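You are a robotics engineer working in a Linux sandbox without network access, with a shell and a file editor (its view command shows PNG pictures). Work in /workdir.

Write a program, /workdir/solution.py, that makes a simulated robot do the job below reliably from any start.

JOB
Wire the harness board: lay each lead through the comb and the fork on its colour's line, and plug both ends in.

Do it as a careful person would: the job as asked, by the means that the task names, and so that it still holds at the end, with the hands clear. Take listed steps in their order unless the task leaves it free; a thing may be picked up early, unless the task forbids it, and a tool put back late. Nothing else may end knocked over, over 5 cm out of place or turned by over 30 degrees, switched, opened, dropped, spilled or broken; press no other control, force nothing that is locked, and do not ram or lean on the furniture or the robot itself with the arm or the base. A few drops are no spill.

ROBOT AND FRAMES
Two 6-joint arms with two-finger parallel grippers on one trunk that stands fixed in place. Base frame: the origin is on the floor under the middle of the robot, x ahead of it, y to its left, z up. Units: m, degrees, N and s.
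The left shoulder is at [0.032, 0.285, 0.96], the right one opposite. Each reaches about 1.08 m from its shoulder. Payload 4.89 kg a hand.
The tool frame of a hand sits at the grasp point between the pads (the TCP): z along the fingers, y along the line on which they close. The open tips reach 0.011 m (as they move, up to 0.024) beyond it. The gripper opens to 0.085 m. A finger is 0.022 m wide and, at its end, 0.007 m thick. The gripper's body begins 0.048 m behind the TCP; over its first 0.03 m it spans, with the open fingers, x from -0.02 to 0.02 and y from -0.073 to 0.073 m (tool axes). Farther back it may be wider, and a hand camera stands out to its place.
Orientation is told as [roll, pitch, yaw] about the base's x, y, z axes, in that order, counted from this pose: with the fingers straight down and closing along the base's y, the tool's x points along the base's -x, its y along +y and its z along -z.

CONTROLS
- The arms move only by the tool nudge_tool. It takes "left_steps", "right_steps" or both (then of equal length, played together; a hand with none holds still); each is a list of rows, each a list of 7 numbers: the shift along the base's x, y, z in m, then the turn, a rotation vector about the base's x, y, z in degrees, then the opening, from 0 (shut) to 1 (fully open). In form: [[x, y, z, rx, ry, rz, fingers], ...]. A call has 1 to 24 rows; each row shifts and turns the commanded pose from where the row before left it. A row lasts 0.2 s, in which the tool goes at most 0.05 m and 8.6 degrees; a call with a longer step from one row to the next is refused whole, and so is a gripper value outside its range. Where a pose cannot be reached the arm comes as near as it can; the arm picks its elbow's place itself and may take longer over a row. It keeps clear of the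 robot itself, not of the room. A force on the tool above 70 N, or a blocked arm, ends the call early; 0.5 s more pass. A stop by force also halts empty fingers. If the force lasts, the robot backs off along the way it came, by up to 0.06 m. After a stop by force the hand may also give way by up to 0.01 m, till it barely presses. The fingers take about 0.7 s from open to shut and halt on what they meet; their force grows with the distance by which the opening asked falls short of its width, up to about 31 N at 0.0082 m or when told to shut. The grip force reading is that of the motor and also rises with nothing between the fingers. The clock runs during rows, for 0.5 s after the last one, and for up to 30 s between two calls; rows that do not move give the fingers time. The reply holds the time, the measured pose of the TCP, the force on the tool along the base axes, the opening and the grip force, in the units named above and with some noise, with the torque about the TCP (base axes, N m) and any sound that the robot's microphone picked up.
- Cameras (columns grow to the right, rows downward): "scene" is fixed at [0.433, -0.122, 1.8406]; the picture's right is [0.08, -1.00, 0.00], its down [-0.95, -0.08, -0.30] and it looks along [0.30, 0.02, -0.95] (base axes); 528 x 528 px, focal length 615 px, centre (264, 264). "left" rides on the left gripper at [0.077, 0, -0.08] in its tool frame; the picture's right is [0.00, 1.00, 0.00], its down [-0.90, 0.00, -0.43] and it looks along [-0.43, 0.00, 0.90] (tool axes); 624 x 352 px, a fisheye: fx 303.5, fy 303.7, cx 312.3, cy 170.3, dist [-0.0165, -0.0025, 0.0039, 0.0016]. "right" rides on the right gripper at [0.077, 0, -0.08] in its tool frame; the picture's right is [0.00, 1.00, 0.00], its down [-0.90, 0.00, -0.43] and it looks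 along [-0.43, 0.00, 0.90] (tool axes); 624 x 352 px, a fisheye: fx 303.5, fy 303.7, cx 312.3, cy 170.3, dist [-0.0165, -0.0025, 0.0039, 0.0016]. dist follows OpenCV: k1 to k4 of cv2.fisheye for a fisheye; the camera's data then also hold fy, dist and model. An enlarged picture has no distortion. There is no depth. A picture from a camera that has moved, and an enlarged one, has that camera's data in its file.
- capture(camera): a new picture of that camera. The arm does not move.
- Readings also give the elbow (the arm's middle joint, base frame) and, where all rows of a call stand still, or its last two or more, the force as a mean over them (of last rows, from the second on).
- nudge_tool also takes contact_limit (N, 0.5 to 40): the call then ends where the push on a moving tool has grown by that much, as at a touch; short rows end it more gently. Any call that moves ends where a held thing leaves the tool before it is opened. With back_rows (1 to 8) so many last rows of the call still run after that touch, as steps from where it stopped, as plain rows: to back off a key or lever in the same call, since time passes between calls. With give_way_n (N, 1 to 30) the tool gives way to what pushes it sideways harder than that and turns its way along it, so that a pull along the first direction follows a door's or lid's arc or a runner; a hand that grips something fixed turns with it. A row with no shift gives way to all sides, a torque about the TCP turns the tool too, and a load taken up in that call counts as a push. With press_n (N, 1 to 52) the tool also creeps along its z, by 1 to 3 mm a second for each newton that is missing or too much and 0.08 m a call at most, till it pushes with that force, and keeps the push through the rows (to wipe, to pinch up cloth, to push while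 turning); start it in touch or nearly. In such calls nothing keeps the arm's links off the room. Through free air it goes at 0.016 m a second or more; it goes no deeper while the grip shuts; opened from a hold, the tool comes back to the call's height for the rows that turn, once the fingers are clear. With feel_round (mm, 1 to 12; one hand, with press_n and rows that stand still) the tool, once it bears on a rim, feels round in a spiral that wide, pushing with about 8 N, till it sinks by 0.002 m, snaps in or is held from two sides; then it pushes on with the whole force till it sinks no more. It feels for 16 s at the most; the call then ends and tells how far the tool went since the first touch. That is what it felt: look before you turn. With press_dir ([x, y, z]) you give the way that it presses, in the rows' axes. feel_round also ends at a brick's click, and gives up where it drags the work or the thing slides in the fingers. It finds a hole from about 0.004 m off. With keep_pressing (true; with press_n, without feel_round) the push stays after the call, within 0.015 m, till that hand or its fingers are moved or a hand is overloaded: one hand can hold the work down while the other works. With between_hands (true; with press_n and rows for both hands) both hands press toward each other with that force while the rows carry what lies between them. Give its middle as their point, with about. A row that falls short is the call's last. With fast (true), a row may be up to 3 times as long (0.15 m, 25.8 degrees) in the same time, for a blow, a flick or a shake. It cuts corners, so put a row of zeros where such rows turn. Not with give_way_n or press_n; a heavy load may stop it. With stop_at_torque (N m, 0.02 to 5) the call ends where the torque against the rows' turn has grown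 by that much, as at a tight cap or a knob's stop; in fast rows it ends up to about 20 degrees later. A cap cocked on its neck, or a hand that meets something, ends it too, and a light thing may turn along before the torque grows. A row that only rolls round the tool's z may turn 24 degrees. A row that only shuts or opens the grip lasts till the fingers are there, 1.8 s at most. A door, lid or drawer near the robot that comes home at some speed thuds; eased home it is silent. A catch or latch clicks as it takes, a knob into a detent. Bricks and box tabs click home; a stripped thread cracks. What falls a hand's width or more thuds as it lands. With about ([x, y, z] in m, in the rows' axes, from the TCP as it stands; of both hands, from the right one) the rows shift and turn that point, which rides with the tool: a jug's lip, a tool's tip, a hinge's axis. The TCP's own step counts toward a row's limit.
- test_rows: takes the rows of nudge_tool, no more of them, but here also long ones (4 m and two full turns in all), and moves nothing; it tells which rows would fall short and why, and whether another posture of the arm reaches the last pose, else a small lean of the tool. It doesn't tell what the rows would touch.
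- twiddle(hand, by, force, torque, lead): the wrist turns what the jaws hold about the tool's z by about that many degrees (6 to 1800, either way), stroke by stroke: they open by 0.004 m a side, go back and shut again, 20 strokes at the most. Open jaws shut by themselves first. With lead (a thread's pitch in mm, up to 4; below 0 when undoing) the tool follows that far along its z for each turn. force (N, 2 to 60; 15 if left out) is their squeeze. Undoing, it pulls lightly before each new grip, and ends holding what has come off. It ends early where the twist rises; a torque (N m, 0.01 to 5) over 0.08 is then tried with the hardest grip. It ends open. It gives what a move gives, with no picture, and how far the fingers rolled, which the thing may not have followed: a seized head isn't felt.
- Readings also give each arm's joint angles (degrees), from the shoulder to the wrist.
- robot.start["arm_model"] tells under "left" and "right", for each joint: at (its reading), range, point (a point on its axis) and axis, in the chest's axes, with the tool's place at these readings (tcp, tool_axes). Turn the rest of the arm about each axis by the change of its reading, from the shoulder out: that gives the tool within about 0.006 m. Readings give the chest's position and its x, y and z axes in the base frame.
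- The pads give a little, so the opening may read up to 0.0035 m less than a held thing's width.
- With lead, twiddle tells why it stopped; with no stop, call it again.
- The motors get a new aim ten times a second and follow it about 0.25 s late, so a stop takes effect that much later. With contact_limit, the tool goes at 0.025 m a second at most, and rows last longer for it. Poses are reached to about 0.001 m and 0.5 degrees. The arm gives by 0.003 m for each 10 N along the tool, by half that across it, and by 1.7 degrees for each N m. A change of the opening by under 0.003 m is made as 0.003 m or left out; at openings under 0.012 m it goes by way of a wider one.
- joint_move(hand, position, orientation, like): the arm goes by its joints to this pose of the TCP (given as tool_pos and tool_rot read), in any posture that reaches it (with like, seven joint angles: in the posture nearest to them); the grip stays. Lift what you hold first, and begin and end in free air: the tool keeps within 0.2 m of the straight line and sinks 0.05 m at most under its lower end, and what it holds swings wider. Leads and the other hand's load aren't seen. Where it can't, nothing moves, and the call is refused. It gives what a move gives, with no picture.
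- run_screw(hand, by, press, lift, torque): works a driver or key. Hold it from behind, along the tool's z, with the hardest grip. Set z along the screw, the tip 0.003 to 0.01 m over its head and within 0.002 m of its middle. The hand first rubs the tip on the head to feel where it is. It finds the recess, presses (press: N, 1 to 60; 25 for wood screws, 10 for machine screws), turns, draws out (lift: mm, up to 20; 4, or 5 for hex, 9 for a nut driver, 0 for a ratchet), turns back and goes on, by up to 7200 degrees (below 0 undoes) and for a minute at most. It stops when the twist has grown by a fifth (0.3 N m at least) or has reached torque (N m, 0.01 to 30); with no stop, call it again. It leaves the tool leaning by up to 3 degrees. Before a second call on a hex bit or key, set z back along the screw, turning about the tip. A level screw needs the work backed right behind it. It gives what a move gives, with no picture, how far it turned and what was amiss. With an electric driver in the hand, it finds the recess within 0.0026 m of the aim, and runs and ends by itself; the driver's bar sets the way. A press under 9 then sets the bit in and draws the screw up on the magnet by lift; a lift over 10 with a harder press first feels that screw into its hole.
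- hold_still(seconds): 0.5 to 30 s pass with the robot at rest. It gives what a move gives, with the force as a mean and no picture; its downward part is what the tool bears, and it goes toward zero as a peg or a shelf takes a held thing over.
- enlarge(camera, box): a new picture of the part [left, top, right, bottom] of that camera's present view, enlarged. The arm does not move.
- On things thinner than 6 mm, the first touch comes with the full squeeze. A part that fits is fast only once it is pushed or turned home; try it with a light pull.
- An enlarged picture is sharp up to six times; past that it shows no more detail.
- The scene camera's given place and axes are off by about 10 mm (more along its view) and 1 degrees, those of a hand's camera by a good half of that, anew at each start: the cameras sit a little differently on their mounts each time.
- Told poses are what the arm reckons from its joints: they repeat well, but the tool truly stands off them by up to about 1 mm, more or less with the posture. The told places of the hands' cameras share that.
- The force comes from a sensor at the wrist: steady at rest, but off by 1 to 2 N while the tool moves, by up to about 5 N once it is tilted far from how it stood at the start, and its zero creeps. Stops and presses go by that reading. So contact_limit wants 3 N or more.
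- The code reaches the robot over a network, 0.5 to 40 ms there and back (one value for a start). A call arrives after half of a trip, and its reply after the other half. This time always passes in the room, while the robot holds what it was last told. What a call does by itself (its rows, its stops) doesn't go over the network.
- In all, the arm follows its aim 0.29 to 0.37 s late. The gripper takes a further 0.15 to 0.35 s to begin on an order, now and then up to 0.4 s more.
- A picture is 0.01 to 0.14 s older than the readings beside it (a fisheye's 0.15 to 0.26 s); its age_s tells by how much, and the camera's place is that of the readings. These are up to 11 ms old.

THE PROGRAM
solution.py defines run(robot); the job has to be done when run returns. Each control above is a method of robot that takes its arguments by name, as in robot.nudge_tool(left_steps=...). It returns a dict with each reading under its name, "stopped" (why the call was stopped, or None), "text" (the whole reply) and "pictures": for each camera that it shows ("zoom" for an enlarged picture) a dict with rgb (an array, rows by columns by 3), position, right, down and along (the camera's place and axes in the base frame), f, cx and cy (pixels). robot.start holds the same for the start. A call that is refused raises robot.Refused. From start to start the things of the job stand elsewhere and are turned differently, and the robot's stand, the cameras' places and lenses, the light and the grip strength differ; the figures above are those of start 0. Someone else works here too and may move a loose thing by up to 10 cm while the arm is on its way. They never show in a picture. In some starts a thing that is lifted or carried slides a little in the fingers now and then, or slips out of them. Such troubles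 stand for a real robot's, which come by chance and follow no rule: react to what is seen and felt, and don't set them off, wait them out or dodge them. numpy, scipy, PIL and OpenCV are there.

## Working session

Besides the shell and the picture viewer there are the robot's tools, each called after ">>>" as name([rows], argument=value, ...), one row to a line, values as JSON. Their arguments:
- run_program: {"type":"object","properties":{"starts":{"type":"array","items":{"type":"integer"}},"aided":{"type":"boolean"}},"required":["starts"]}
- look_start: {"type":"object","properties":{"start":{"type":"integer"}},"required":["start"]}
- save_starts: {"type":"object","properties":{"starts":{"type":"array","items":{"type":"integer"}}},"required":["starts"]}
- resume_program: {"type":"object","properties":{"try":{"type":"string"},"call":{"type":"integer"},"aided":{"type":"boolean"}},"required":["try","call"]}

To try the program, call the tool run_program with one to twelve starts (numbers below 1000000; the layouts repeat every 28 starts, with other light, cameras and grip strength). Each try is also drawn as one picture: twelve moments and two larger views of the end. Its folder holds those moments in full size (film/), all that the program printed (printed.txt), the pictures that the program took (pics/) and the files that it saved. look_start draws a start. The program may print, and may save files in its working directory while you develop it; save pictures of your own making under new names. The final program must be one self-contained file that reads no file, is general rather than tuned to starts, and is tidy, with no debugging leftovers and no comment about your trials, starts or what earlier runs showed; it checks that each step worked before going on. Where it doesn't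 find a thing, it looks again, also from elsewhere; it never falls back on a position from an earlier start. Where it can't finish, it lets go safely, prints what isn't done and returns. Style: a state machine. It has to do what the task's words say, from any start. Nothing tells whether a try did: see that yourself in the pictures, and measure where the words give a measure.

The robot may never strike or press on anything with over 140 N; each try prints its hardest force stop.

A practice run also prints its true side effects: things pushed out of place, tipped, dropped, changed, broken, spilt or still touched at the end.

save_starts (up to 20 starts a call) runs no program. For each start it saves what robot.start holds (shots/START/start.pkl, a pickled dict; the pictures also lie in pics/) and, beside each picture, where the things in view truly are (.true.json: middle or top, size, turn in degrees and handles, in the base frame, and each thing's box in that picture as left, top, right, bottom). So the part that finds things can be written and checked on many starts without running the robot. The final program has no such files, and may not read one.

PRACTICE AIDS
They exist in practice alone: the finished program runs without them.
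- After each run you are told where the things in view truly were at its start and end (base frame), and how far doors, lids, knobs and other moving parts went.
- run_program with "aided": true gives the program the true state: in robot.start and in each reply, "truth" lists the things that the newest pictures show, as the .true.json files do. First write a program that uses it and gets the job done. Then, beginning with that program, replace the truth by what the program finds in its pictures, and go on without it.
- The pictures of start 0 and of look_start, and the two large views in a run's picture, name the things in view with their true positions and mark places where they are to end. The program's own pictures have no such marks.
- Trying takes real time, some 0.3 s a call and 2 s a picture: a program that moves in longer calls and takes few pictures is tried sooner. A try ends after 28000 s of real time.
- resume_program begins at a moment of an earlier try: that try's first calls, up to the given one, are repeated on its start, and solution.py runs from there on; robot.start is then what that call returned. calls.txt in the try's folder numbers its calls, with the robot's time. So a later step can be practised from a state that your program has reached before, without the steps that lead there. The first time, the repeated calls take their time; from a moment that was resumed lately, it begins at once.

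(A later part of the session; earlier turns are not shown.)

```bash
cd /workdir; wc -l src/*.py; cat src/f_machine.py
```

```text
  215 src/a_geometry.py
  500 src/b_vision.py
  207 src/c_rig.py
  146 src/d_bench.py
  204 src/e_handling.py
  758 src/f_machine.py
 2030 total


# --------------------------------------------------------------------------
# The state machine
# --------------------------------------------------------------------------

PARKED = Pose((0.38, 0.50, 1.05), attitude(60))
SEARCHES = [(PARKED, "scene"), (Pose((0.25, 0.62, 1.05), attitude(60)), "scene"),
            (Pose((0.55, 0.20, 1.20), attitude(0)), "left"), (Pose((0.55, 0.20, 1.20), attitude(0)), "right")]
TILES = [mm(x, y, 0) for x in (200, -100) for y in (400, 0, -400)]
TILE_WIDTH = 0.42
END_OF = {"left": "junction", "right": "holder"}
STANDOFF = 24 * MM
PUSH_FORCE, PULL_FORCE, TAUT_FORCE = 28.0, 2.5, 5.0
PULLS = mm(3, 4.5, 6, 7.5)
CATENARY = 0.55
LAY_HEIGHTS = [mm(60, 22), mm(48, -5)]
WATCH_Y, WATCH_Z = 150 * MM, 260 * MM
CURLS = [((30, 40, 40, 30), mm(50, 42, 35, 32)), ((35, 35, 35, 25), mm(60, 50, 48, 42)),
         ((10, 0, 0, 0), mm(60, 50, 48, 42))]
IN_SLOT = SLOT_PITCH / 2 - MM
PULLING_HOOKS, HOLDING_HOOKS, PUSHING_HOOKS = (40,), (40, 30), (30, 20, 12)
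DRAW_FORCE, FLANK_FORCE, CORD_GIVE = 36.0, 19.5, 1.2 * MM
FRONT_X, LANDING, DANGLE = -128 * MM, mm(-45, 410, 0), 15 * MM
MAX_SETBACKS = 12
MAX_RELOCATIONS = 4
MAX_CHART_PULLS, MAX_CHART_MOVES = 10, 15
MAX_BALKS = 2
MAX_STEPS = 500


def plug_at(boot, way, pitch=0.0):
    """The plug with its boot's end at this place and its nose along a level way, raised by pitch."""
    return Pose(boot, turn((bearing(way) - 90) * EZ) @ turn(pitch * EX)) @ Pose(-BOOT_END)


class Wiring:
    """Each state is a method that returns the next state; Trouble leads to recover."""

    def __init__(self, robot):
        self.rig = Rig(robot)
        self.overview = None
        self.bench = None
        self.line = None
        self.seated = {line: set() for line in LINES}
        self.lifted = set()
        self.wired = set()
        self.setbacks = collections.Counter()
        self.loose = {}
        self.held = {}
        self.awkward = set()
        self.relocations = collections.Counter()
        self.balks = []
        self.failed_lays = collections.Counter()
        self.caught = set()
        self.chart_home = None
        self.chart_moves = 0
        self.disturbed = False

    def run(self):
        state = self.find_board
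        for _ in range(MAX_STEPS):
            try:
                state = state()
            except (Trouble, self.rig.robot.Refused) as trouble:
                self.note(trouble)
                state = self.recover
            if state is None:
                break
        else:
            self.recover()
            self.park()
        missing = [line.name for line in LINES if line not in self.wired]
        print("Not wired: " + ", ".join(missing) if missing else "All four leads are wired.")
        if self.chart_off_home():
            print("The wiring chart is not back in its place.")

    def note(self, setback):
        print(f"{self.line.name if self.line else 'board'}: {setback}")
        self.setbacks[self.line] += 1

    def balk(self, hands, why, count=1):
        """Notes vain attempts at these hands' plugs where they lie, and gives the Trouble to raise."""
        self.balks += count * [(self.line, self.loose[hand].p) for hand in hands if hand in self.loose]
        return Trouble(why)

    def at_hand(self, hand):
        """Whether this hand's plug is in its socket, or lies in sight where it has not defied the fingers."""
        if hand not in self.loose:
            return END_OF[hand] in self.seated[self.line]
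        return sum(line is self.line and length(place - self.loose[hand].p) < 25 * MM
                   for line, place in self.balks) < MAX_BALKS

    # Moves and looks that several states share

    def move(self, paths, gaps=None, **options):
        """A move that has to go through, with no plug lost on the way."""
        stopped = self.rig.move(paths, gaps, **options)
        if any(self.rig.gap(hand) < 10 * MM for hand in self.held):
            raise Trouble("a plug has slipped out of the fingers")
        if self.rig.heard("pop"):
            raise Trouble("a plug has been pulled out")
        if stopped:
            raise Trouble(stopped)

    def park(self, left=PARKED):
        """Takes the left hand to a pose in the base frame and the right one to its mirror image, if they are empty."""
        right = Pose(left.p * (1, -1, 1), attitude(-yaw_and_lean(left.R)[0]))
        paths = {hand: [self.rig.board.inv() @ pose] for hand, pose in zip(HANDS, (left, right)) if hand not in self.held}
        self.rig.move(paths, {hand: GRASP_GAP for hand in paths}, settle=1)

    def overlook(self):
        """Overlapping views of the bench from the scene camera."""
        size = np.array(self.overview.rgb.shape[1::-1])
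        half = size.min() / 5
        bench = self.overview.pixels(np.array([(x, y, 0.0) for x, y in itertools.product(*np.linspace(*BENCH_AREA, 20).T)]))
        middles = map(np.array, itertools.product(*np.linspace(half, size - half, 3).T))
        return [self.rig.zoom("scene", middle, half) for middle in middles
                if np.abs(bench - middle).max(axis=1).min() < 0.7 * half]

    def scout(self):
        """Views of the whole bench from the hands' cameras."""
        views = []
        for tile in TILES:
            hand = "left" if tile[1] >= 0 else "right"
            self.move({hand: [self.rig.within_reach(hand, looking_at(tile, TILE_WIDTH, attitude(0)), tile)]}, settle=2)
            views.append(self.rig.enlarge(hand, tile, TILE_WIDTH))
        self.park()
        return views

    def plug_of(self, hand):
        """Where the plug that is this hand's business is now."""
        if hand in self.held:
            return self.rig.tool(hand) @ self.held[hand]
        return self.loose.get(hand) or self.line.seat(END_OF[hand])

    def room(self, hand, with_chart=True):
        others = [plug for other, plug in self.loose.items() if other != hand]
        return Room(self.rig, hand, self.bench.relief(self.line, others, with_chart))

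    def spots(self, hand, room, near, change=0.0):
        return room.spots(near, self.plug_of(OTHER[hand]), self.line.cord_length, bool(self.seated[self.line]), change)

    def holding(self, hand, plug):
        """The tool pose that puts the held plug there, leaned if the arm needs it."""
        return self.rig.within_reach(hand, plug @ self.held[hand].inv(), plug(BOOT_END))

    def trailing(self, corners, height):
        """The right hand's pose from which the cord hangs in a flat catenary.

        The cord runs from a plug's boot over the corners, and passes the last one at this height.
        """
        legs = np.diff(level(np.array(corners)), axis=0)
        distance, way = np.linalg.norm(legs, axis=1).sum(), unit(legs[-1])
        first = (height - corners[0][2]) / distance - distance / CATENARY / 2
        last = math.asinh(self.line.cord_length / CATENARY + math.sinh(first))
        boot = (level(corners[-1]) + (CATENARY * (last - first) - distance) * way
                + (corners[0][2] + CATENARY * (math.cosh(last) - math.cosh(first))) * EZ)
        return self.holding("right", plug_at(boot, way, min(25.0, math.degrees(math.atan(math.sinh(last))))))

    def descend(self, tools, touch=3.5):
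        """Lowers the fingers the last bit, stopping at a touch."""
        stopped = self.rig.move({hand: [tool] for hand, tool in tools.items()}, step=3 * MM, contact_limit=touch)
        if any(length(self.rig.tool(hand).p - tool.p) > 6 * MM for hand, tool in tools.items()):
            raise self.balk([hand for hand in tools if hand in (stopped or "")], "something is in the fingers' way")

    def shut(self, plugs, width):
        """Shuts each hand on its plug."""
        self.rig.grip(plugs, 0.0)
        gripped = [hand for hand in plugs if abs(self.rig.gap(hand) - width) < 2.5 * MM]
        for hand in gripped:
            self.held[hand] = self.rig.tool(hand).inv() @ plugs[hand]
            self.loose.pop(hand, None)
        if len(gripped) < len(plugs):
            raise self.balk(set(plugs) - set(gripped), "the fingers have missed a plug")

    def let_go(self, hand, gap):
        """Opens the fingers and lifts them clear."""
        self.rig.grip([hand], gap)
        self.held.pop(hand, None)
        self.lift_clear(hand)

    def lift_clear(self, hand):
        clear = backed(self.rig.tool(hand), 25 * MM)
        self.rig.go(hand, clear, self.rig.within_reach(hand, clear.shifted(max(0.0, HOVER - clear.p[2]) * EZ)))

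    def put_down(self, hand, room, way):
        """Sets the plug down and opens as wide as there is room, since its cord may turn it."""
        self.move({hand: way[:-1]}, step=25 * MM, **({"contact_limit": TAUT_FORCE} if self.seated[self.line] else {}))
        self.rig.go(hand, way[-1].shifted(-1.5 * MM * EZ), step=3 * MM, contact_limit=3.5)
        plug, width = self.plug_of(hand), round(self.rig.gap(hand), 3)
        self.let_go(hand, next((gap for gap in width + mm(24, 18, 12) if room.allows(way[-1], gap)), width + 8 * MM))
        self.loose[hand] = flat_plug(plug.p, bearing(plug.R[:, 1]))

    def set_aside(self, hand):
        """Puts the held plug down: near at hand if its lead is plugged in, else in front of the board."""
        room, tool, plug = self.room(hand), self.rig.tool(hand), self.plug_of(hand)
        near = plug if self.seated[self.line] else Pose((FRONT_X, plug.p[1], 0.0), plug.R)
        ways = (room.way_to(spot, tool, plug, self.rig.gap(hand)) for spot in self.spots(hand, room, near))
        way = next(filter(None, ways), None)
        if way is None:
            raise Trouble("there is no room")
        self.put_down(hand, room, way)

    def reach_down(self, hand, tool, gap):
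        self.move({hand: [backed(tool, APPROACH).shifted(40 * MM * EZ), backed(tool, APPROACH)]}, {hand: gap})
        self.descend({hand: backed(tool, -2 * MM)})

    def nip(self, hand, room, spots):
        """Moves a loose plug to the first of the spots to which there is a way."""
        self.relocations[self.line, hand] += 1
        if self.relocations[self.line, hand] % MAX_RELOCATIONS == 0:
            raise self.balk([hand], "a plug does not stay where it is put", MAX_BALKS)
        plug = self.loose[hand]
        holds = room.holds(plug)[:24]
        plans = ((tool, width, room.way_to(spot, tool, plug, width)) for spot in spots for tool, width in holds)
        tool, width, way = next((plan for plan in plans if plan[2]), (None, None, None))
        if way is None:
            raise self.balk([hand], "a plug lies where it cannot be taken", MAX_BALKS)
        self.reach_down(hand, tool, width + 6 * MM)
        self.shut({hand: plug}, width)
        self.put_down(hand, room, way)

    def straddle(self, hand, tool, side):
        """Brings the open fingers astride the chart's edge, by a way round the front of its overhanging panel."""
        ready, here = backed(ajar(tool, side), 70 * MM), self.rig.tool(hand)
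        far = backed(ready, 50 * MM).shifted(40 * MM * EZ)
        clear = Pose((min(here.p[0], far.p[0]), here.p[1], max(here.p[2], far.p[2])), here.R)
        self.move({hand: [self.rig.within_reach(hand, clear), far, ready]}, {hand: FULL_GAP})
        self.descend({hand: ajar(tool, side)}, 8)

    def withdraw(self, hand, side):
        """Takes the fingers off the chart's edge."""
        loose = backed(ajar(self.rig.tool(hand), side), 12 * MM)
        clear = backed(loose, 60 * MM)
        self.move({hand: [loose, clear, clear.shifted(40 * MM * EZ)]}, step=20 * MM)

    def chart_way(self, hand, goal, hooks):
        """Tool poses that slide the chart's edge on this hand's side toward a goal, as far as there is reach."""
        room, chart = self.room(hand, with_chart=False), self.bench.chart
        step = (chart.inv() @ goal).six()
        ways = (room.chart_holds([chart @ Pose.of(share * step) for share in np.linspace(0, far, 5)], hand, hooks)
                for far in (1.0, 0.75, 0.5, 0.3))
        return next(filter(None, ways), None)

    def chart_off_home(self):
        """Whether the chart has been moved by the robot and stands well off its place."""
        if not self.chart_moves or self.bench.chart is None:
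            return False
        off = self.chart_home.inv() @ self.bench.chart
        return length(off(CHART_MIDDLE) - CHART_MIDDLE) > 25 * MM or length(turn_vector(off.R)) > 12

    def chart_push(self):
        """A hand and its way to push the chart back toward its place, or None."""
        offsets = {}
        for hand in HANDS:
            back, left, _ = (self.chart_home.inv() @ self.bench.chart)(SIDE[hand] * CHART_HALF * EY)
            offsets[hand] = max(-back, SIDE[hand] * left - CHART_HALF)
        pushes = ((hand, self.chart_way(hand, self.chart_home, PUSHING_HOOKS))
                  for hand in sorted(HANDS, key=offsets.get, reverse=True) if offsets[hand] > 15 * MM)
        return next((push for push in pushes if push[1]), None)

    def look_at_hold(self, hand):
        """Measures how the plug sits in the fingers; gives the view that showed it."""
        tool = self.rig.tool(hand)
        plug = tool @ self.held[hand]
        view = self.rig.enlarge(hand, plug(10 * MM * EY), 75 * MM)
        starts = [plug @ Pose(mm(0, ahead, -lower), turn(pitch * EX))
                  for pitch in (0, 20, -20) for ahead, lower in ((0, 0), (5, 0), (-5, 0), (0, 4))]
        plug, share = best_plug_fit(view, self.line.channel, starts, spread(mm(0.7, 4, 4), (10, 0.4, 0.4)), tool)
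        if share < 0.55:
            raise Trouble("the plug does not sit properly in the fingers")
        self.held[hand] = tool.inv() @ plug
        if self.held[hand].p[2] > FINGERTIP + 4 * MM:
            raise Trouble("the plug has slid to the fingertips")
        return view

    def plug_in(self, hand):
        """Pushes the plug in from the standoff till it snaps home and bears a light pull; another plug in hand goes along."""
        seat = self.line.seat(END_OF[hand])
        inward = seat.R[:, 1]
        followers = {other: self.rig.tool(other).shifted(STANDOFF * inward) for other in self.held if other != hand}

        def at(depth):
            return {name: [pose.shifted(depth * inward)] for name, pose in {hand: home, **followers}.items()}

        for _ in range(4):
            view = self.look_at_hold(hand)
            seen = view.camera.inv() @ self.rig.tool(hand)
            align_view(view, mm(2.4, 1.5, 0.8, 0.5), spread(1.5 * MM, 0.1))
            home = seat @ (view.camera @ seen @ self.held[hand]).inv() @ self.rig.tool(hand)
            if not clears_board(home(hand_points(2 * BODY_HALF[0]))):
                raise Trouble("the plug has slid too far in the fingers")
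            if length(at(-STANDOFF)[hand][0].p - self.rig.tool(hand).p) < 5 * MM:
                self.move(at(-13 * MM), settle=2)
                idle = self.rig.force(hand) @ inward
< truncated lines 305-486 >
...      self.move({hand: [rooms[hand].lookout(self.loose[hand], swing)] for hand in unseen},
                      {hand: GRASP_GAP for hand in unseen}, settle=2)
            for hand in list(unseen):
                guess = self.loose[hand]
                view = self.rig.enlarge(hand, guess.p, 0.09)
                if length(guess.p - self.line.seat(END_OF[hand]).p) < 35 * MM and sticks_in(view, self.line, END_OF[hand]):
                    self.seated[self.line].add(END_OF[hand])
                    return functools.partial(self.unplug, hand, self.plug_junction) if hand == "left" else self.choose
                plug = locate_plug(view, self.line.channel, guess)
                if plug is not None and length(plug.p - guess.p) < 15 * MM:
                    unseen.remove(hand)
                elif self.disturbed:
                    return self.survey
                self.loose[hand] = plug or guess
            if not unseen:
                self.awkward = {hand for hand in hands if crowded or rooms[hand].grasp(self.loose[hand]) is None}
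                return then or (self.relocate if self.awkward else self.grasp)
        raise self.balk(unseen, "a plug is not where it was")

    def unsnag(self):
        """Takes the next step toward freeing a cord that is caught in the slit along the chart's foot.

        It is drawn out at the slit's nearer end while the other hand holds the chart there.  Where that
        hand cannot reach, the plug is first brought forward and the chart's corner swung after it.
        """
        hand, chart = self.bench.snag(self.line), self.bench.chart
        plug, room, far_room = self.loose[hand], self.room(hand), self.room(OTHER[hand], with_chart=False)
        stops = far_room.chart_holds([chart], hand, HOLDING_HOOKS)
        if stops:
            return functools.partial(self.draw_out, hand, stops[0])
        if plug.p[0] > BOARD_HALF[0] + 100 * MM:
            spots = [flat_plug((BOARD_HALF[0] + gap, plug.p[1], TABLE_Z + BODY_HALF[2]), 90 * SIDE[hand])
                     for gap in mm(40, 55, 70)]
            self.chart_moves += 1
            self.nip(hand, room, spots)
            return self.survey
        goals = (swung(chart, hand).shifted(-SIDE[hand] * inward * EY) for inward in mm(*range(10, 160, 10)))
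        goal = next((goal for goal in goals if far_room.chart_holds([goal], hand, HOLDING_HOOKS, 20 * MM)), None)
        way = goal and self.chart_way(hand, goal, PULLING_HOOKS)
        if way is None or self.chart_moves >= MAX_CHART_PULLS:
            raise Trouble("the chart does not come within reach")
        return functools.partial(self.slide_chart, hand, way)

    def draw_out(self, hand, stop):
        """Pulls the plug away along the chart's foot until its cord has come easily for a good stretch.

        A grip on the flanks bears less; it is given up once the plug is far enough out to be taken lengthwise.
        """
        plug, room, fence = self.loose[hand], self.room(hand), KDTree(stop(hand_points(FULL_GAP)))
        holds = sorted(room.holds(plug), reverse=True, key=lambda hold: (
            min(fence.query(hold[0](hand_points(hold[1])))[0].min(), 25 * MM), hold[1]))
        plans = ((tool, width, room.way_out(tool, plug, width, fence)) for tool, width in holds)
        tool, width, way = next((plan for plan in plans if plan[2]), (None, None, None))
        if way is None:
            raise self.balk([hand], "a plug lies where it cannot be taken", MAX_BALKS)
        self.reach_down(hand, tool, width + 6 * MM)
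        self.shut({hand: plug}, width)
        self.chart_moves += 1
        self.straddle(OTHER[hand], stop, hand)
        self.move({hand: way[:1]}, settle=2)
        idle, easy = self.rig.force(hand), 0.0
        for pose in way[1:]:
            stopped = self.rig.go(hand, pose, step=3 * MM, settle=2, loaded=True)
            pull = length(self.rig.force(hand) - idle)
            easy = easy + DRAW_STROKE if pull < 3.5 else 0.0
            regrip = width < 2 * BODY_HALF[1] and abs(pose.p[1] - tool.p[1]) > 70 * MM
            if stopped or pull > (FLANK_FORCE if regrip else DRAW_FORCE) or easy > 55 * MM:
                break
        eased = self.rig.tool(hand).shifted(-SIDE[hand] * pull * CORD_GIVE * EY)
        down = Pose((max(tool.p[0], eased.p[0]), eased.p[1], tool.p[2]), eased.R)
        self.rig.go(hand, eased, down.shifted(8 * MM * EZ), step=5 * MM)
        self.rig.go(hand, down, step=3 * MM, contact_limit=3.5)
        self.let_go(hand, width + 8 * MM)
        self.withdraw(OTHER[hand], hand)
        if easy < 55 * MM:
            raise Trouble("the cord has not come out of the chart's foot")
        return self.survey

    def slide_chart(self, hand, way):
        """Slides the chart along the table by its edge on this hand's side."""
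        self.chart_moves += 1
        self.straddle(hand, way[0], hand)
        self.rig.go(hand, *way, step=5 * MM, contact_limit=10)
        self.withdraw(hand, hand)
        return self.survey

    def relocate(self):
        """Moves a plug that cannot be grasped as it lies to a spot where it can."""
        hand = max(self.awkward, key=lambda hand: self.loose[hand].p[0])
        room, change = self.room(hand), self.relocations[self.line, hand] % MAX_RELOCATIONS * 20 * MM
        self.nip(hand, room, self.spots(hand, room, self.loose[hand], change))
        self.disturbed = True
        return self.look

    def tug(self, hand):
        """Brings a plug that the fingers cannot get at out into the open by its cord."""
        self.balks.clear()
        plug, cord = self.loose[hand], self.bench.cords[self.line]
        if length(cord[0] - plug.p) > length(cord[-1] - plug.p):
            cord = cord[::-1]
        room = Room(self.rig, hand, self.bench.relief(self.line, list(self.loose.values())))
        spots = list(self.spots(hand, room, plug))
        plans = ((tool, room.way_by_cord(spot, tool, plug)) for tool in room.cord_holds(cord) for spot in spots)
        tool, way = next((plan for plan in plans if plan[1]), (None, None))
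        if way is None:
            raise Trouble("a cord lies where it cannot be taken")
        self.reach_down(hand, backed(tool, 2 * MM), CORD_GAP)
        self.rig.grip([hand], 0.0)
        self.rig.go(hand, *way, step=5 * MM, contact_limit=TAUT_FORCE)
        self.let_go(hand, CORD_GAP)
        return self.survey

    def fetch(self, hand):
        """Picks the lead up by this hand's plug alone."""
        plug = self.loose[hand]
        holds = self.room(hand).holds(plug)
        if not holds:
            raise self.balk([hand], "a plug lies where it cannot be taken", MAX_BALKS)
        tool, width = holds[0]
        self.reach_down(hand, tool, width + 6 * MM)
        self.shut({hand: plug}, width)
        return self.lay_out

    def lay_out(self):
        """Hoists the lead by the one plug in hand and lays it out afresh.

        The other plug is let down beyond the board's end; the held one goes in front of the board, for the other hand.
        """
        (hand, held), = self.held.items()
        side, cord_length = SIDE[hand], self.line.cord_length
        self.lifted.add(self.line)
        self.loose, self.balks = {}, []
        landing = flat_plug(LANDING * (1, side, 1) + TABLE_Z * EZ, 90 * side)
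        over = flat_plug((FRONT_X, landing.p[1] - side * cord_length, HOVER), -90 * side)
        room = self.room(hand)
        ways = (room.way_to(spot, spot.shifted(HOVER * EZ) @ held.inv(), spot.shifted(HOVER * EZ), self.rig.gap(hand))
                for spot in self.room(OTHER[hand]).spots(over, landing, cord_length, False, 0.0))
        way = next(filter(None, ways), None)
        if way is None:
            raise Trouble("there is no room to lay the lead out")

        def hanging(y, height):
            """The tool pose from which the other plug's nose hangs at this height."""
            bend = np.array([landing.p[0], y, height + cord_length + DANGLE])
            return self.rig.within_reach(hand, way[-1].shifted(bend - (way[-1] @ held)(2 * BOOT_END)), bend)

        self.park()
        self.move({hand: [backed(self.rig.tool(hand), APPROACH).shifted(40 * MM * EZ)]}, contact_limit=TAUT_FORCE)
        top, here = hanging(0.0, HOVER), self.rig.tool(hand)
        self.move({hand: [Pose(here.p + 0.2 * (top.p - here.p), top.R)]}, step=10 * MM)
        self.move({hand: [top]}, contact_limit=TAUT_FORCE)
        self.move({hand: [hanging(landing.p[1], HOVER)]}, step=15 * MM, settle=8)
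        self.move({hand: [hanging(landing.p[1], TABLE_Z), hanging(landing.p[1] - side * 0.1, TABLE_Z - 0.07), way[2]]},
                  step=12 * MM)
        self.put_down(hand, room, way[2:])
        return self.survey

    def grasp(self):
        tools = {hand: self.room(hand).grasp(plug) for hand, plug in self.loose.items()}
        self.move({hand: [backed(tool, 55 * MM), backed(tool, APPROACH)] for hand, tool in tools.items()}, settle=1)
        self.descend(tools)
        self.shut(dict(self.loose), 2 * BODY_HALF[0])
        self.lifted.add(self.line)
        self.move({hand: [self.rig.tool(hand).shifted(45 * MM * EZ)] for hand in tools}, contact_limit=10, settle=1)
        return self.carry if "left" in tools else self.lay_comb

    def carry(self):
        """Lifts the lead clear by both plugs and brings it before the junction, hanging over its comb slot."""
        line = self.line
        for hand in HANDS:
            self.look_at_hold(hand)
        left, right = (self.plug_of(hand)(BOOT_END) for hand in HANDS)
        ready = line.seat("junction").shifted(-STANDOFF * EY)
        along, way = unit(level(right - left)), unit(level(line.comb - ready(BOOT_END)))
        span = line.cord_length - 12 * MM
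        middle = np.array([((left[0] + right[0]) / 2 + ready.p[0]) / 2, (left[1] + right[1]) / 2, 0.13])
        self.move({hand: [self.holding(hand, plug_at(middle - SIDE[hand] * along * span / 2, -SIDE[hand] * along))]
                   for hand in HANDS}, contact_limit=10)
        above = ready.shifted(0.11 * EZ)
        self.move({"left": [self.holding("left", plug) for plug in (above, ready)],
                   "right": [self.holding("right", plug_at(above(BOOT_END) + span * unit(way + 0.25 * EZ), way, 20)),
                             self.trailing([ready(BOOT_END), line.comb - STANDOFF * EY], PIN_HEIGHT + 28 * MM)]}, step=30 * MM, settle=2)
        return self.plug_junction

    def plug_junction(self):
        self.plug_in("left")
        return self.lay_comb if self.held else self.survey

    def lay_comb(self):
        self.look_at_hold("right")
        tool = self.rig.tool("right")
        if tool.p[2] < 0.1:
            self.move({"right": [tool.shifted(25 * MM * EZ + 5 * MM * EY)]}, contact_limit=10)
        if not self.lay([self.line.seat("junction")(BOOT_END), self.line.comb]):
            return self.lay_again("the cord does not drop into the comb")
        return self.lay_fork

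    def lay_fork(self):
        if not self.lay([self.line.seat("junction")(BOOT_END), self.line.comb, self.line.fork]):
            return self.lay_again("the cord does not drop into the fork")
        return self.lay_slack

    def lay_slack(self):
        """Brings the plug before its holder, turned aside on the way so that the spare cord curls up behind it.

        Pushed straight back, the cord would slide through the fork and arch out of the comb.
        The plug's nose is kept raised, which bends the cord down onto the board.
        """
        line = self.line
        pitches, heights = CURLS[self.failed_lays[line] % len(CURLS)]
        free = line.cord_length - length(line.comb - line.seat("junction")(BOOT_END)) - length(line.fork - line.comb)
        way, side = unit(line.fork - line.comb), np.sign(line.bow)
        askew = turn(-45 * side * EZ) @ -EY
        ready = line.seat("holder").shifted(STANDOFF * EY)
        boots = [line.fork + (free - 24 * MM) * way, line.fork + 0.8 * free * turn(line.bow * EZ) @ -EY,
                 level(ready(BOOT_END)) + mm(15 * side, -8, 0), level(ready(BOOT_END))]
        plugs = map(plug_at, boots + np.outer(heights, EZ), (way, askew, askew, -EY), pitches)
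        with self.kept_in_comb():
            self.move({"right": [self.holding("right", plug) for plug in plugs] + [ready @ self.held["right"].inv()]},
                      step=20 * MM, settle=2)
        if self.strays([line]):
            return self.lay_again("the cord has come out of a slot")
        return self.plug_holder

    def plug_holder(self):
        with self.kept_in_comb():
            self.plug_in("right")
        self.wired.add(self.line)
        return self.survey

    def unplug(self, hand, then):
        """Pulls a plug out of its socket."""
        seat = self.line.seat(END_OF[hand])
        tool, inward = grasps(seat)[0], seat.R[:, 1]
        self.move({hand: [backed(tool, HOVER), backed(tool, APPROACH)]}, {hand: GRASP_GAP}, settle=1)
        self.descend({hand: tool})
        self.shut({hand: seat}, 2 * BODY_HALF[0])
        self.rig.go(hand, tool.shifted(-STANDOFF * inward), step=2 * MM, contact_limit=40)
        if (tool.p - self.rig.tool(hand).p) @ inward < STANDOFF / 2:
            self.let_go(hand, 27 * MM)
            raise Trouble(f"the plug does not come out of the {END_OF[hand]}")
        self.seated[self.line].discard(END_OF[hand])
        return then

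    def inspect(self):
        """Checks that every cord still lies in its slots; one that seems not to is looked at once more."""
        doubtful = self.strays(self.wired) if self.wired else set()
        strays = [line for line in LINES if line in doubtful and self.strays([line])]
        for line in strays:
            self.line = line
            self.note("the cord has come out of a slot")
            self.failed_lays[line] += 1
            self.wired.remove(line)
        self.park()
        return self.survey if strays else None

    def recover(self):
        """Lifts the hands clear.  What is held is put down; a lead that hangs by one plug is laid out afresh."""
        emptied = [hand for hand in self.held if self.rig.gap(hand) < 1.5 * MM]
        for hand in emptied:
            self.loose[hand] = self.plug_of(hand)
            del self.held[hand]
        for hand in HANDS:
            try:
                if hand in self.held and not emptied:
                    self.set_aside(hand)
            except Trouble as trouble:
                print(f"while putting a plug down: {trouble}")
            if not emptied if hand in self.held else self.rig.tool(hand).p[2] < HOVER:
                self.rig.go(hand, backed(self.rig.tool(hand), 12 * MM))
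                self.let_go(hand, max(self.rig.gap(hand), GRASP_GAP))
        if self.held:
            return self.lay_out
        if self.setbacks[None] >= MAX_SETBACKS:
            self.park()
            return None
        return self.survey if self.bench else self.find_board


def run(robot):
    Wiring(robot).run()
```

```bash
cd /workdir; cat src/e_handling.py
```

```text
# --------------------------------------------------------------------------
# Ways to take a plug, a cord or the chart, and to put them down
# --------------------------------------------------------------------------

GRIP_AXES = np.array([[0.0, -1.0, 0.0], [-1.0, 0.0, 0.0], [0.0, 0.0, -1.0]])
GRASP_GAP = 25 * MM
CORD_GAP = 18 * MM
OPEN_FINGERTIP, WIDE_FINGERTIP = 22.8 * MM, 11 * MM
MAX_LEAN = 56.0
APPROACH = 16 * MM
HOVER = 85 * MM
HANDS_APART = 0.26
NEAREST_X = -140 * MM
DRAW_STROKE = 10 * MM


def grasps(plug):
    """Tool poses that take a plug by its flanks so that it can be plugged in, if it lies on a wide face."""
    if abs(plug.R[2, 0]) > math.sin(math.radians(16)):
        return []
    flat = flat_plug(plug.p, bearing(plug.R[:, 1]))
    pitch = math.degrees(math.asin(plug.R[2, 1]))
    return [flat @ Pose(R=turn(tilt * EX)) @ Pose(mm(-ahead, aside, depth), GRIP_AXES).inv()
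            for tilt in ([0.0] if abs(pitch) < 6 else [pitch, pitch / 2])
            for depth in (17.8, 21.0) for ahead in (4, 6.5, 2) for aside in (0, 1.5, -1.5)]


def pinches(plug):
    """(tool pose, width held) of the ways to pick a plug up however it lies.

    Lengthwise, the fingertips rest on the nose and the boot and nip the body's ends;
    that needs no room beside the plug and lets the hand lean far.
    """
    across = min((0, 2), key=lambda axis: abs(plug.R[2, axis]))
    ends = np.vstack([NOSE_CORNERS, BOOT_CORNERS]) @ plug.R.T
    ways = []
    for lean, aside, axis, sign in itertools.product(range(-49, 50, 7), mm(0, 4, -4, 7, -7), (1, across), (1, -1)):
        y = sign * plug.R[:, axis]
        z = turn(lean * y) @ unit(y * y[2] - EZ)
        R = np.column_stack([np.cross(y, z), y, z])
        short = (ends @ -z).max() if axis == 1 else 0.0
        cost = abs(lean) + abs(aside) / MM + abs(yaw_and_lean(R)[0]) / 30
        ways.append((cost, Pose(plug.p - (short + OPEN_FINGERTIP) * z + aside * R[:, 0], R), 2 * BODY_HALF[axis]))
    return [way[1:] for way in sorted(ways, key=lambda way: way[0])]


def releases(spot):
    """Poses on the ground from which a plug comes to lie flat on the spot."""
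    for roll in (0, 180, 22, -22, 158, -158):
        plug = spot @ Pose(R=turn(roll * EY))
        yield plug.shifted((ground_z(spot.p) - plug(BODY_CORNERS)[:, 2].min()) * EZ)


def backed(tool, distance):
    return tool @ Pose(-distance * EZ)


def astride(side, hook, height, lean):
    """A tool pose (chart frame) with the open fingers astride one edge of the panel and the outer pad on it.

    The hand is turned inward by the hook angle, which brings that pad behind the panel.
    """
    edge = np.array([height * math.tan(math.radians(CHART_LEAN)), SIDE[side] * CHART_HALF, height])
    R = turn(-SIDE[side] * hook * EZ) @ attitude(0, -lean * EY)
    return Pose(edge - R @ (0.0, SIDE[side] * FULL_GAP / 2, WIDE_FINGERTIP - (12 + hook / 3) * MM), R)


def ajar(tool, side):
    """A pose astride the chart's edge, with the pad a little off it."""
    return tool @ Pose(SIDE[side] * 12 * MM * EY)


def swung(chart, side):
    """Where the chart comes to stand when its corner on this side is drawn up to the board."""
    pivot = chart(-0.41 * SIDE[side] * CHART_HALF * EY)
    for angle in range(30):
        turned = Pose(pivot, turn(SIDE[side] * angle * EZ)) @ chart.shifted(-pivot)
        if turned(SIDE[side] * CHART_HALF * EY)[0] < BOARD_HALF[0] + 19 * MM:
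            break
    return turned


class Room:
    """What one hand can do with one plug among the things on the bench."""

    def __init__(self, rig, hand, relief):
        self.rig, self.hand, self.relief = rig, hand, relief

    def allows(self, tool, gap, spare_reach=5 * MM, spare_height=0.3 * MM):
        yaw, lean = yaw_and_lean(tool.R)
        return (abs(yaw) <= MAX_YAW and length(lean) <= MAX_LEAN
                and min(self.rig.slack(self.hand, pose) for pose in (tool, backed(tool, 0.05))) > spare_reach
                and self.rig.forearm_height(self.hand, tool) > PIN_HEIGHT
                and self.relief.clearance(tool(hand_points(gap))) > spare_height)

    def lookout(self, plug, swing):
        """A pose over the plug from which the camera sees it, from its cord's side unless swung round."""
        yaw = np.clip(bearing(plug.R[:, 1]), -MAX_YAW, MAX_YAW)
        yaw += swing if abs(yaw + swing) <= MAX_YAW else -2 * swing
        for height in HOVER + mm(0, 30, 60, 100, 150):
            tool = self.rig.within_reach(self.hand, Pose(plug.p + height * EZ, attitude(yaw)), plug.p)
            if self.relief.clearance(tool(hand_points(GRASP_GAP))) > 12 * MM:
                return tool
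        raise Trouble("there is no room to look at a plug")

    def grasp(self, plug):
        return next((tool for tool in grasps(plug) if self.allows(tool, GRASP_GAP)), None)

    def holds(self, plug):
        """The ways to pick the plug up that have room, else those that only graze something."""
        ways = pinches(plug)
        for spare in mm(0.3, -2):
            free = [(tool, width) for tool, width in ways if self.allows(tool, width + 6 * MM, spare_height=spare)]
            if free:
                break
        return free

    def cord_holds(self, cord):
        """Tool poses that take a cord where it lies, from near its first point on."""
        for index in range(16, len(cord) - 16, 4):
            heading = bearing(cord[index + 6] - cord[index - 6])
            for yaw in sorted((heading, heading - math.copysign(180, heading)), key=abs):
                tool = Pose(level(cord[index]) + (ground_z(cord[index]) + FINGERTIP) * EZ, attitude(yaw))
                if all(self.allows(tool, gap) for gap in (CORD_GAP, CORD_GAP / 2, 0.0)):
                    yield tool

    def chart_holds(self, charts, side, hooks, spare_reach=2 * MM):
        """The tool poses astride the chart's edge at each of its places, or None."""
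        for hook, lean, height in itertools.product(hooks, (35, 45, 50), mm(50, 65, 80)):
            tools = [chart @ astride(side, hook, height, lean) for chart in charts]
            if all(self.allows(ajar(tool, side).shifted(-8 * MM * EZ), FULL_GAP, spare_reach) for tool in tools):
                return tools
        return None

    def suits(self, spot):
        """Whether a plug could be let go of here and grasped again."""
        gaps = GRASP_GAP + (mm(8, 24) if spot.p[2] > 0 else mm(8))
        return self.relief.bare(spot) and all(self.allows(grasps(spot)[0], gap, 15 * MM) for gap in gaps)

    def spots(self, plug, partner, cord_length, tethered, change):
        """Places where the plug would lie ready to be grasped, at least a change away, the handiest first.

        The partner is the lead's other plug; unless it is tethered, the cord may drag it.
        """
        usual = 90 * SIDE[self.hand]
        present = bearing(plug.R[:, 1])
        x, y = np.meshgrid(np.arange(NEAREST_X, 0.26, 6 * MM), np.arange(-0.46, 0.46, 12 * MM))
        points = np.column_stack([x.ravel(), y.ravel(), np.zeros(x.size)])
        points[:, 2] = ground_z(points) + BODY_HALF[2]
        ranked = []
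        for heading in (present, usual, 0):
            boots = points + flat_plug(np.zeros(3), heading)(BOOT_END)
            slack = cord_length - np.linalg.norm(boots - partner(BOOT_END), axis=1)
            away = np.linalg.norm(points - plug.p, axis=1) + 0.4 * MM * abs(heading - present)
            cost = (away + 1.5 * np.maximum(0, 12 * MM - slack) + 25 * MM * (points[:, 2] > 0)
                    + 0.3 * MM * abs(heading - usual))
            fair = slack > 50 * MM if tethered else (points[:, 1] - partner.p[1]) * SIDE[self.hand] > HANDS_APART + 0.02
            fair &= away >= change
            ranked += [(price, point, heading) for price, point in zip(cost[fair], points[fair])]
        spots = (flat_plug(point, heading) for _, point, heading in sorted(ranked, key=lambda entry: entry[0]))
        return itertools.islice(filter(self.suits, spots), 60)

    def way_to(self, spot, tool, plug, width):
        """Poses that carry the plug, held by this tool pose, over to the spot and down; or None."""
        held = tool.inv() @ plug
        points = np.vstack([hand_points(width), held(PLUG_CORNERS)])
        for release in releases(spot):
            down = release @ held.inv()
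            if not self.allows(down, width + 8 * MM):
                continue
            for lift in mm(20, 40, 60, 80, 110):
                a, b = (backed(pose, APPROACH).shifted((lift - APPROACH) * EZ) for pose in (tool, down))
                over = [between(a, b, share) for share in np.linspace(0, 1, 4 + int(length(b.p - a.p) / 0.01))]
                if all(self.relief.clearance(pose(points)) > 8 * MM and self.rig.slack(self.hand, pose) > 0
                       for pose in over):
                    return [backed(tool, APPROACH), a, b, backed(down, APPROACH), down]
        return None

    def way_by_cord(self, spot, tool, plug):
        """Poses that draw the plug back by its cord, dangle it over to the spot and lower it; or None."""
        down = tool.shifted(spot.p - plug.p)
        down.p[2] = ground_z(down.p) + FINGERTIP + 8 * MM
        if length(spot.p - plug.p) < 40 * MM or not self.allows(down, CORD_GAP):
            return None
        back = tool.shifted(25 * MM * (unit(level(tool.p - plug.p)) + EZ))
        return [back] + [self.rig.within_reach(self.hand, pose.shifted(0.1 * EZ)) for pose in (back, down)] + [down]

    def way_out(self, tool, plug, width, fence):
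        """Poses, a stroke apart, that draw the held plug outward as near to the board as there is room; or None.

        The fence holds the points of the other hand.  A plug held by its flanks is cocked on the
        way, which keeps it from being drawn out of the fingers.
        """
        side = SIDE[self.hand]
        cock = math.copysign(40, yaw_and_lean(tool.R)[0]) * (width < 2 * BODY_HALF[1])
        travels = np.arange(0.0, BENCH_AREA[1][1] - 100 * MM - abs(tool.p[1]), DRAW_STROKE)
        for x in BOARD_HALF[0] + mm(10, 18, 26, 34, 45):
            way = [tool.shifted((share * (x - plug.p[0]), side * travel, (8 + 14 * share) * MM)) @ Pose(R=turn(cock * share * EZ))
                   for travel, share in zip(travels, np.minimum(1.0, travels / 0.05))]
            if all(self.allows(pose, width) and fence.query(pose(hand_points(width)))[0].min() > 10 * MM for pose in way):
                return way
        return None
```

```bash
cd /workdir; sed -n 300,490p src/f_machine.py
```

```text
                    self.move(at(depth - pull), settle=3, loaded=True)
                    if self.rig.force(hand) @ inward - idle > PULL_FORCE:
                        self.move(at(depth - 1.2 * MM))
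                        self.seated[self.line].add(END_OF[hand])
                        return self.let_go(hand, 27 * MM)
            self.move(at(-STANDOFF), step=10 * MM, settle=2)
        raise Trouble(f"the plug does not go home in the {END_OF[hand]}")

    @staticmethod
    def watching(x, y=WATCH_Y):
        """The left hand's pose whose camera looks down the board from over this place."""
        R = attitude(90, -45 * EX)
        return Pose(np.array([x, y, WATCH_Z]) - R @ CAMERA_MOUNT.p, R)

    def lay(self, corners):
        """Sights the cord over the last corner, a slot, and lowers it in; tells whether it went in.

        The cord is stiff and wavy, so the hand's aim is corrected by what the other hand's camera sees.
        """
        *before, gate = corners
        ways = unit(np.diff(level(np.array(corners)), axis=0))
        camera = self.watching(*(gate - min(0.115, WATCH_Y - gate[1]) * ways[-1])[:2])
        aim, wanted = gate.copy(), 6 * MM * (ways[-1] - ways[0])[0]
        over, within = LAY_HEIGHTS[self.failed_lays[self.line] % len(LAY_HEIGHTS)]

        def offset(*heights):
            self.move({"left": [camera] * len(heights),
                       "right": [self.trailing([*before, aim], height) for height in heights]}, step=25 * MM, settle=2)
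            view = self.rig.enlarge("left", gate + heights[-1] * EZ, 0.11)
            return cord_offset(view, self.line.channel, gate, heights[-1])

        for _ in range(10):
            seen = offset(over)
            if seen is None:
                break
            aim -= np.clip(1.2 * (seen - wanted), -18 * MM, 18 * MM) * EX
            if abs(seen - wanted) < 4 * MM:
                seen = offset(over, within)
                if seen is None or abs(seen) < IN_SLOT:
                    return seen is not None
                self.move({"right": [self.trailing([*before, aim], over)]}, step=25 * MM)
                wanted -= math.copysign(5 * MM, seen)
                aim -= math.copysign(6 * MM, seen) * EX
        return False

    def lay_again(self, why):
        self.note(why)
        self.failed_lays[self.line] += 1
        if self.setbacks[self.line] % 3 == 0:
            return self.recover
        return self.lay_comb

    @contextlib.contextmanager
    def kept_in_comb(self):
        """If this cord has failed to stay in before, the left fingers stand over it meanwhile, astride the comb."""
        if self.failed_lays[self.line]:
            tool = Pose(self.line.comb + (3 * CORD_RADIUS + FINGERTIP) * EZ, attitude(0))
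            self.move({"left": [backed(tool, HOVER)]}, {"left": 30 * MM}, settle=2)
            self.rig.go("left", tool, step=5 * MM, contact_limit=6)
        try:
            yield
        finally:
            if self.failed_lays[self.line]:
                self.rig.go("left", backed(self.rig.tool("left"), HOVER), step=10 * MM)

    def strays(self, lines):
        """Those of the lines whose cord is not seen to lie in both of its slots.

        It takes two views to tell; more are taken while a pin or another cord may be in the way.
        """
        tops = {line: PIN_HEIGHT / 2 + 2 * MM * min(self.failed_lays[line], 5) for line in lines}
        doubtful = [(line, gate) for line in lines for gate in (line.comb, line.fork)]
        middle = np.mean([gate for _, gate in doubtful], axis=0)
        views = []
        for x in middle[0] + mm(45, -45, 0, 90, -90):
            self.move({"left": [self.watching(x)]}, settle=2)
            views.append(self.rig.enlarge("left", middle, 0.2))
            doubtful = [(line, gate) for line, gate in doubtful
                        if not any(lies_in(view, views[-1], line.channel, gate, tops[line]) for view in views[:-1])]
            if not doubtful:
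                break
        return {line for line, _ in doubtful}

    # States

    def find_board(self):
        """Finds the board roughly, with whichever camera shows all of it."""
        self.line = None
        for place, camera in SEARCHES:
            self.park(place)
            picture = self.rig.robot.capture(camera=camera)["pictures"][camera]
            distance = (picture["position"][2] - np.mean(BENCH_HEIGHTS)) / -picture["along"][2]
            for board in board_guesses(picture, distance):
                view = View(picture, board.inv() @ told_camera(picture))
                if acquire(view, distance) > 130:
                    self.rig.board, self.overview = board, view if camera == "scene" else None
                    return self.calibrate
        raise Trouble("the board is not to be seen")

    def calibrate(self):
        """Looks at the board from several sides to learn its exact pose and the cameras' errors."""
        rig, shots = self.rig, []
        targets = {"left": mm(0, 215, 10), "right": mm(0, -225, 10)}
        for yaw, lean, distance in ((90, (0, 0), 0.32), (90, (-28, 0), 0.27), (10, (0, -25), 0.25), (-50, (0, -5), 0.26)):
            self.move({hand: [rig.within_reach(hand, looking_at(targets[hand], distance, attitude(
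                yaw * SIDE[hand], (lean[0] * SIDE[hand], lean[1], 0))), targets[hand])] for hand in HANDS},
                {hand: FULL_GAP for hand in HANDS}, settle=2)
            for hand in HANDS:
                view = rig.enlarge(hand, targets[hand], 0.3)
                if acquire(view, distance) > 60:
                    mount = rig.told(hand) @ CAMERA_MOUNT
                    shots.append((hand, mount, view.camera @ told_camera(view.picture).inv() @ mount))
            if shots:
                rig.board, mount_errors, _ = solve_mounts(rig.board, shots)
                rig.mount_error.update(mount_errors)
        if any(sum(shot[0] == hand for shot in shots) < 2 for hand in HANDS):
            raise Trouble("the hands' cameras do not make out the board")
        if self.overview:
            rig.scene_error = rig.board @ self.overview.camera @ told_camera(self.overview.picture).inv()
        return self.survey

    def survey(self):
        """Maps the bench and chooses the next lead: one that is begun, else the topmost and nearest."""
        self.line, self.loose, self.disturbed = None, {}, False
        self.park()
        views = self.overlook() if self.overview else self.scout()
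        for line, ends in self.seated.items():
            ends -= {end for end in ends if not shows_seated(views, line, end)}
        self.wired = {line for line in self.wired if len(self.seated[line]) == 2}
        todo = [line for line in LINES if line not in self.wired and self.setbacks[line] < MAX_SETBACKS]
        bench = Bench(views, self.seated)
        if any(len(bench.plugs[line]) + len(self.seated[line]) < 2 for line in todo):
            bench = Bench(self.scout() + views, self.seated)
        self.bench, self.chart_home = bench, self.chart_home or bench.chart
        self.caught = {line for line in todo if bench.snag(line) and (line in self.caught or not self.chart_moves)}
        if self.chart_off_home() and self.chart_moves < MAX_CHART_MOVES and not self.caught:
            push = self.chart_push()
            if push:
                return functools.partial(self.slide_chart, *push)
        if not todo:
            return self.inspect
        found = [line for line in todo if bench.plugs[line] or self.seated[line]]
        if not found:
            self.setbacks.update(todo)
            raise Trouble("no loose lead is to be seen")
        self.line = min(found, key=lambda line: (
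            line not in self.lifted,
            bench.burden(line) + 0.2 * self.setbacks[line] + (line in self.caught) * (-0.9 if self.chart_moves else 0.9),
            max((plug.p[0] for plug in bench.plugs[line]), default=0.0)))
        return self.choose

    def choose(self):
        """Decides how to get hold of the lead."""
        plugs, seated = self.bench.plugs[self.line], self.seated[self.line]
        if "holder" in seated:
            return functools.partial(self.unplug, "right", self.lay_comb if "junction" in seated else self.recover)
        self.loose = dict(zip(HANDS if len(plugs) == 2 else ["right" if seated or plugs[0].p[1] < 0 else "left"], plugs))
        handy = [hand for hand in HANDS if self.at_hand(hand)]
        snag = self.line in self.caught and self.bench.snag(self.line)
        if len(handy) == 2:
            return functools.partial(self.look, [snag], self.unsnag) if snag in self.loose else self.look
        if seated:
            return functools.partial(self.unplug, "left", self.lay_out)
        if handy and not snag:
            return functools.partial(self.look, handy, functools.partial(self.fetch, *handy))
        if len(plugs) < 2:
            raise Trouble("a plug is not to be seen")
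        return functools.partial(self.tug, next(hand for hand in HANDS if hand not in handy))

    def look(self, hands=None, then=None):
        """Hovers over the lead's loose plugs and measures them closely."""
        hands = hands or list(self.loose)
        crowded = len(hands) == 2 and self.loose["left"].p[1] - self.loose["right"].p[1] < HANDS_APART
        if crowded:
            hands = ["left" if self.loose["left"].p[1] + self.loose["right"].p[1] > 0 else "right"]
        rooms = {hand: self.room(hand) for hand in hands}
        unseen = list(hands)
        for swing in (0, 40, -40):
            self.move({hand: [rooms[hand].lookout(self.loose[hand], swing)] for hand in unseen},
                      {hand: GRASP_GAP for hand in unseen}, settle=2)
            for hand in list(unseen):
                guess = self.loose[hand]
                view = self.rig.enlarge(hand, guess.p, 0.09)
                if length(guess.p - self.line.seat(END_OF[hand]).p) < 35 * MM and sticks_in(view, self.line, END_OF[hand]):
                    self.seated[self.line].add(END_OF[hand])
                    return functools.partial(self.unplug, hand, self.plug_junction) if hand == "left" else self.choose
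                plug = locate_plug(view, self.line.channel, guess)
                if plug is not None and length(plug.p - guess.p) < 15 * MM:
                    unseen.remove(hand)
                elif self.disturbed:
                    return self.survey
```

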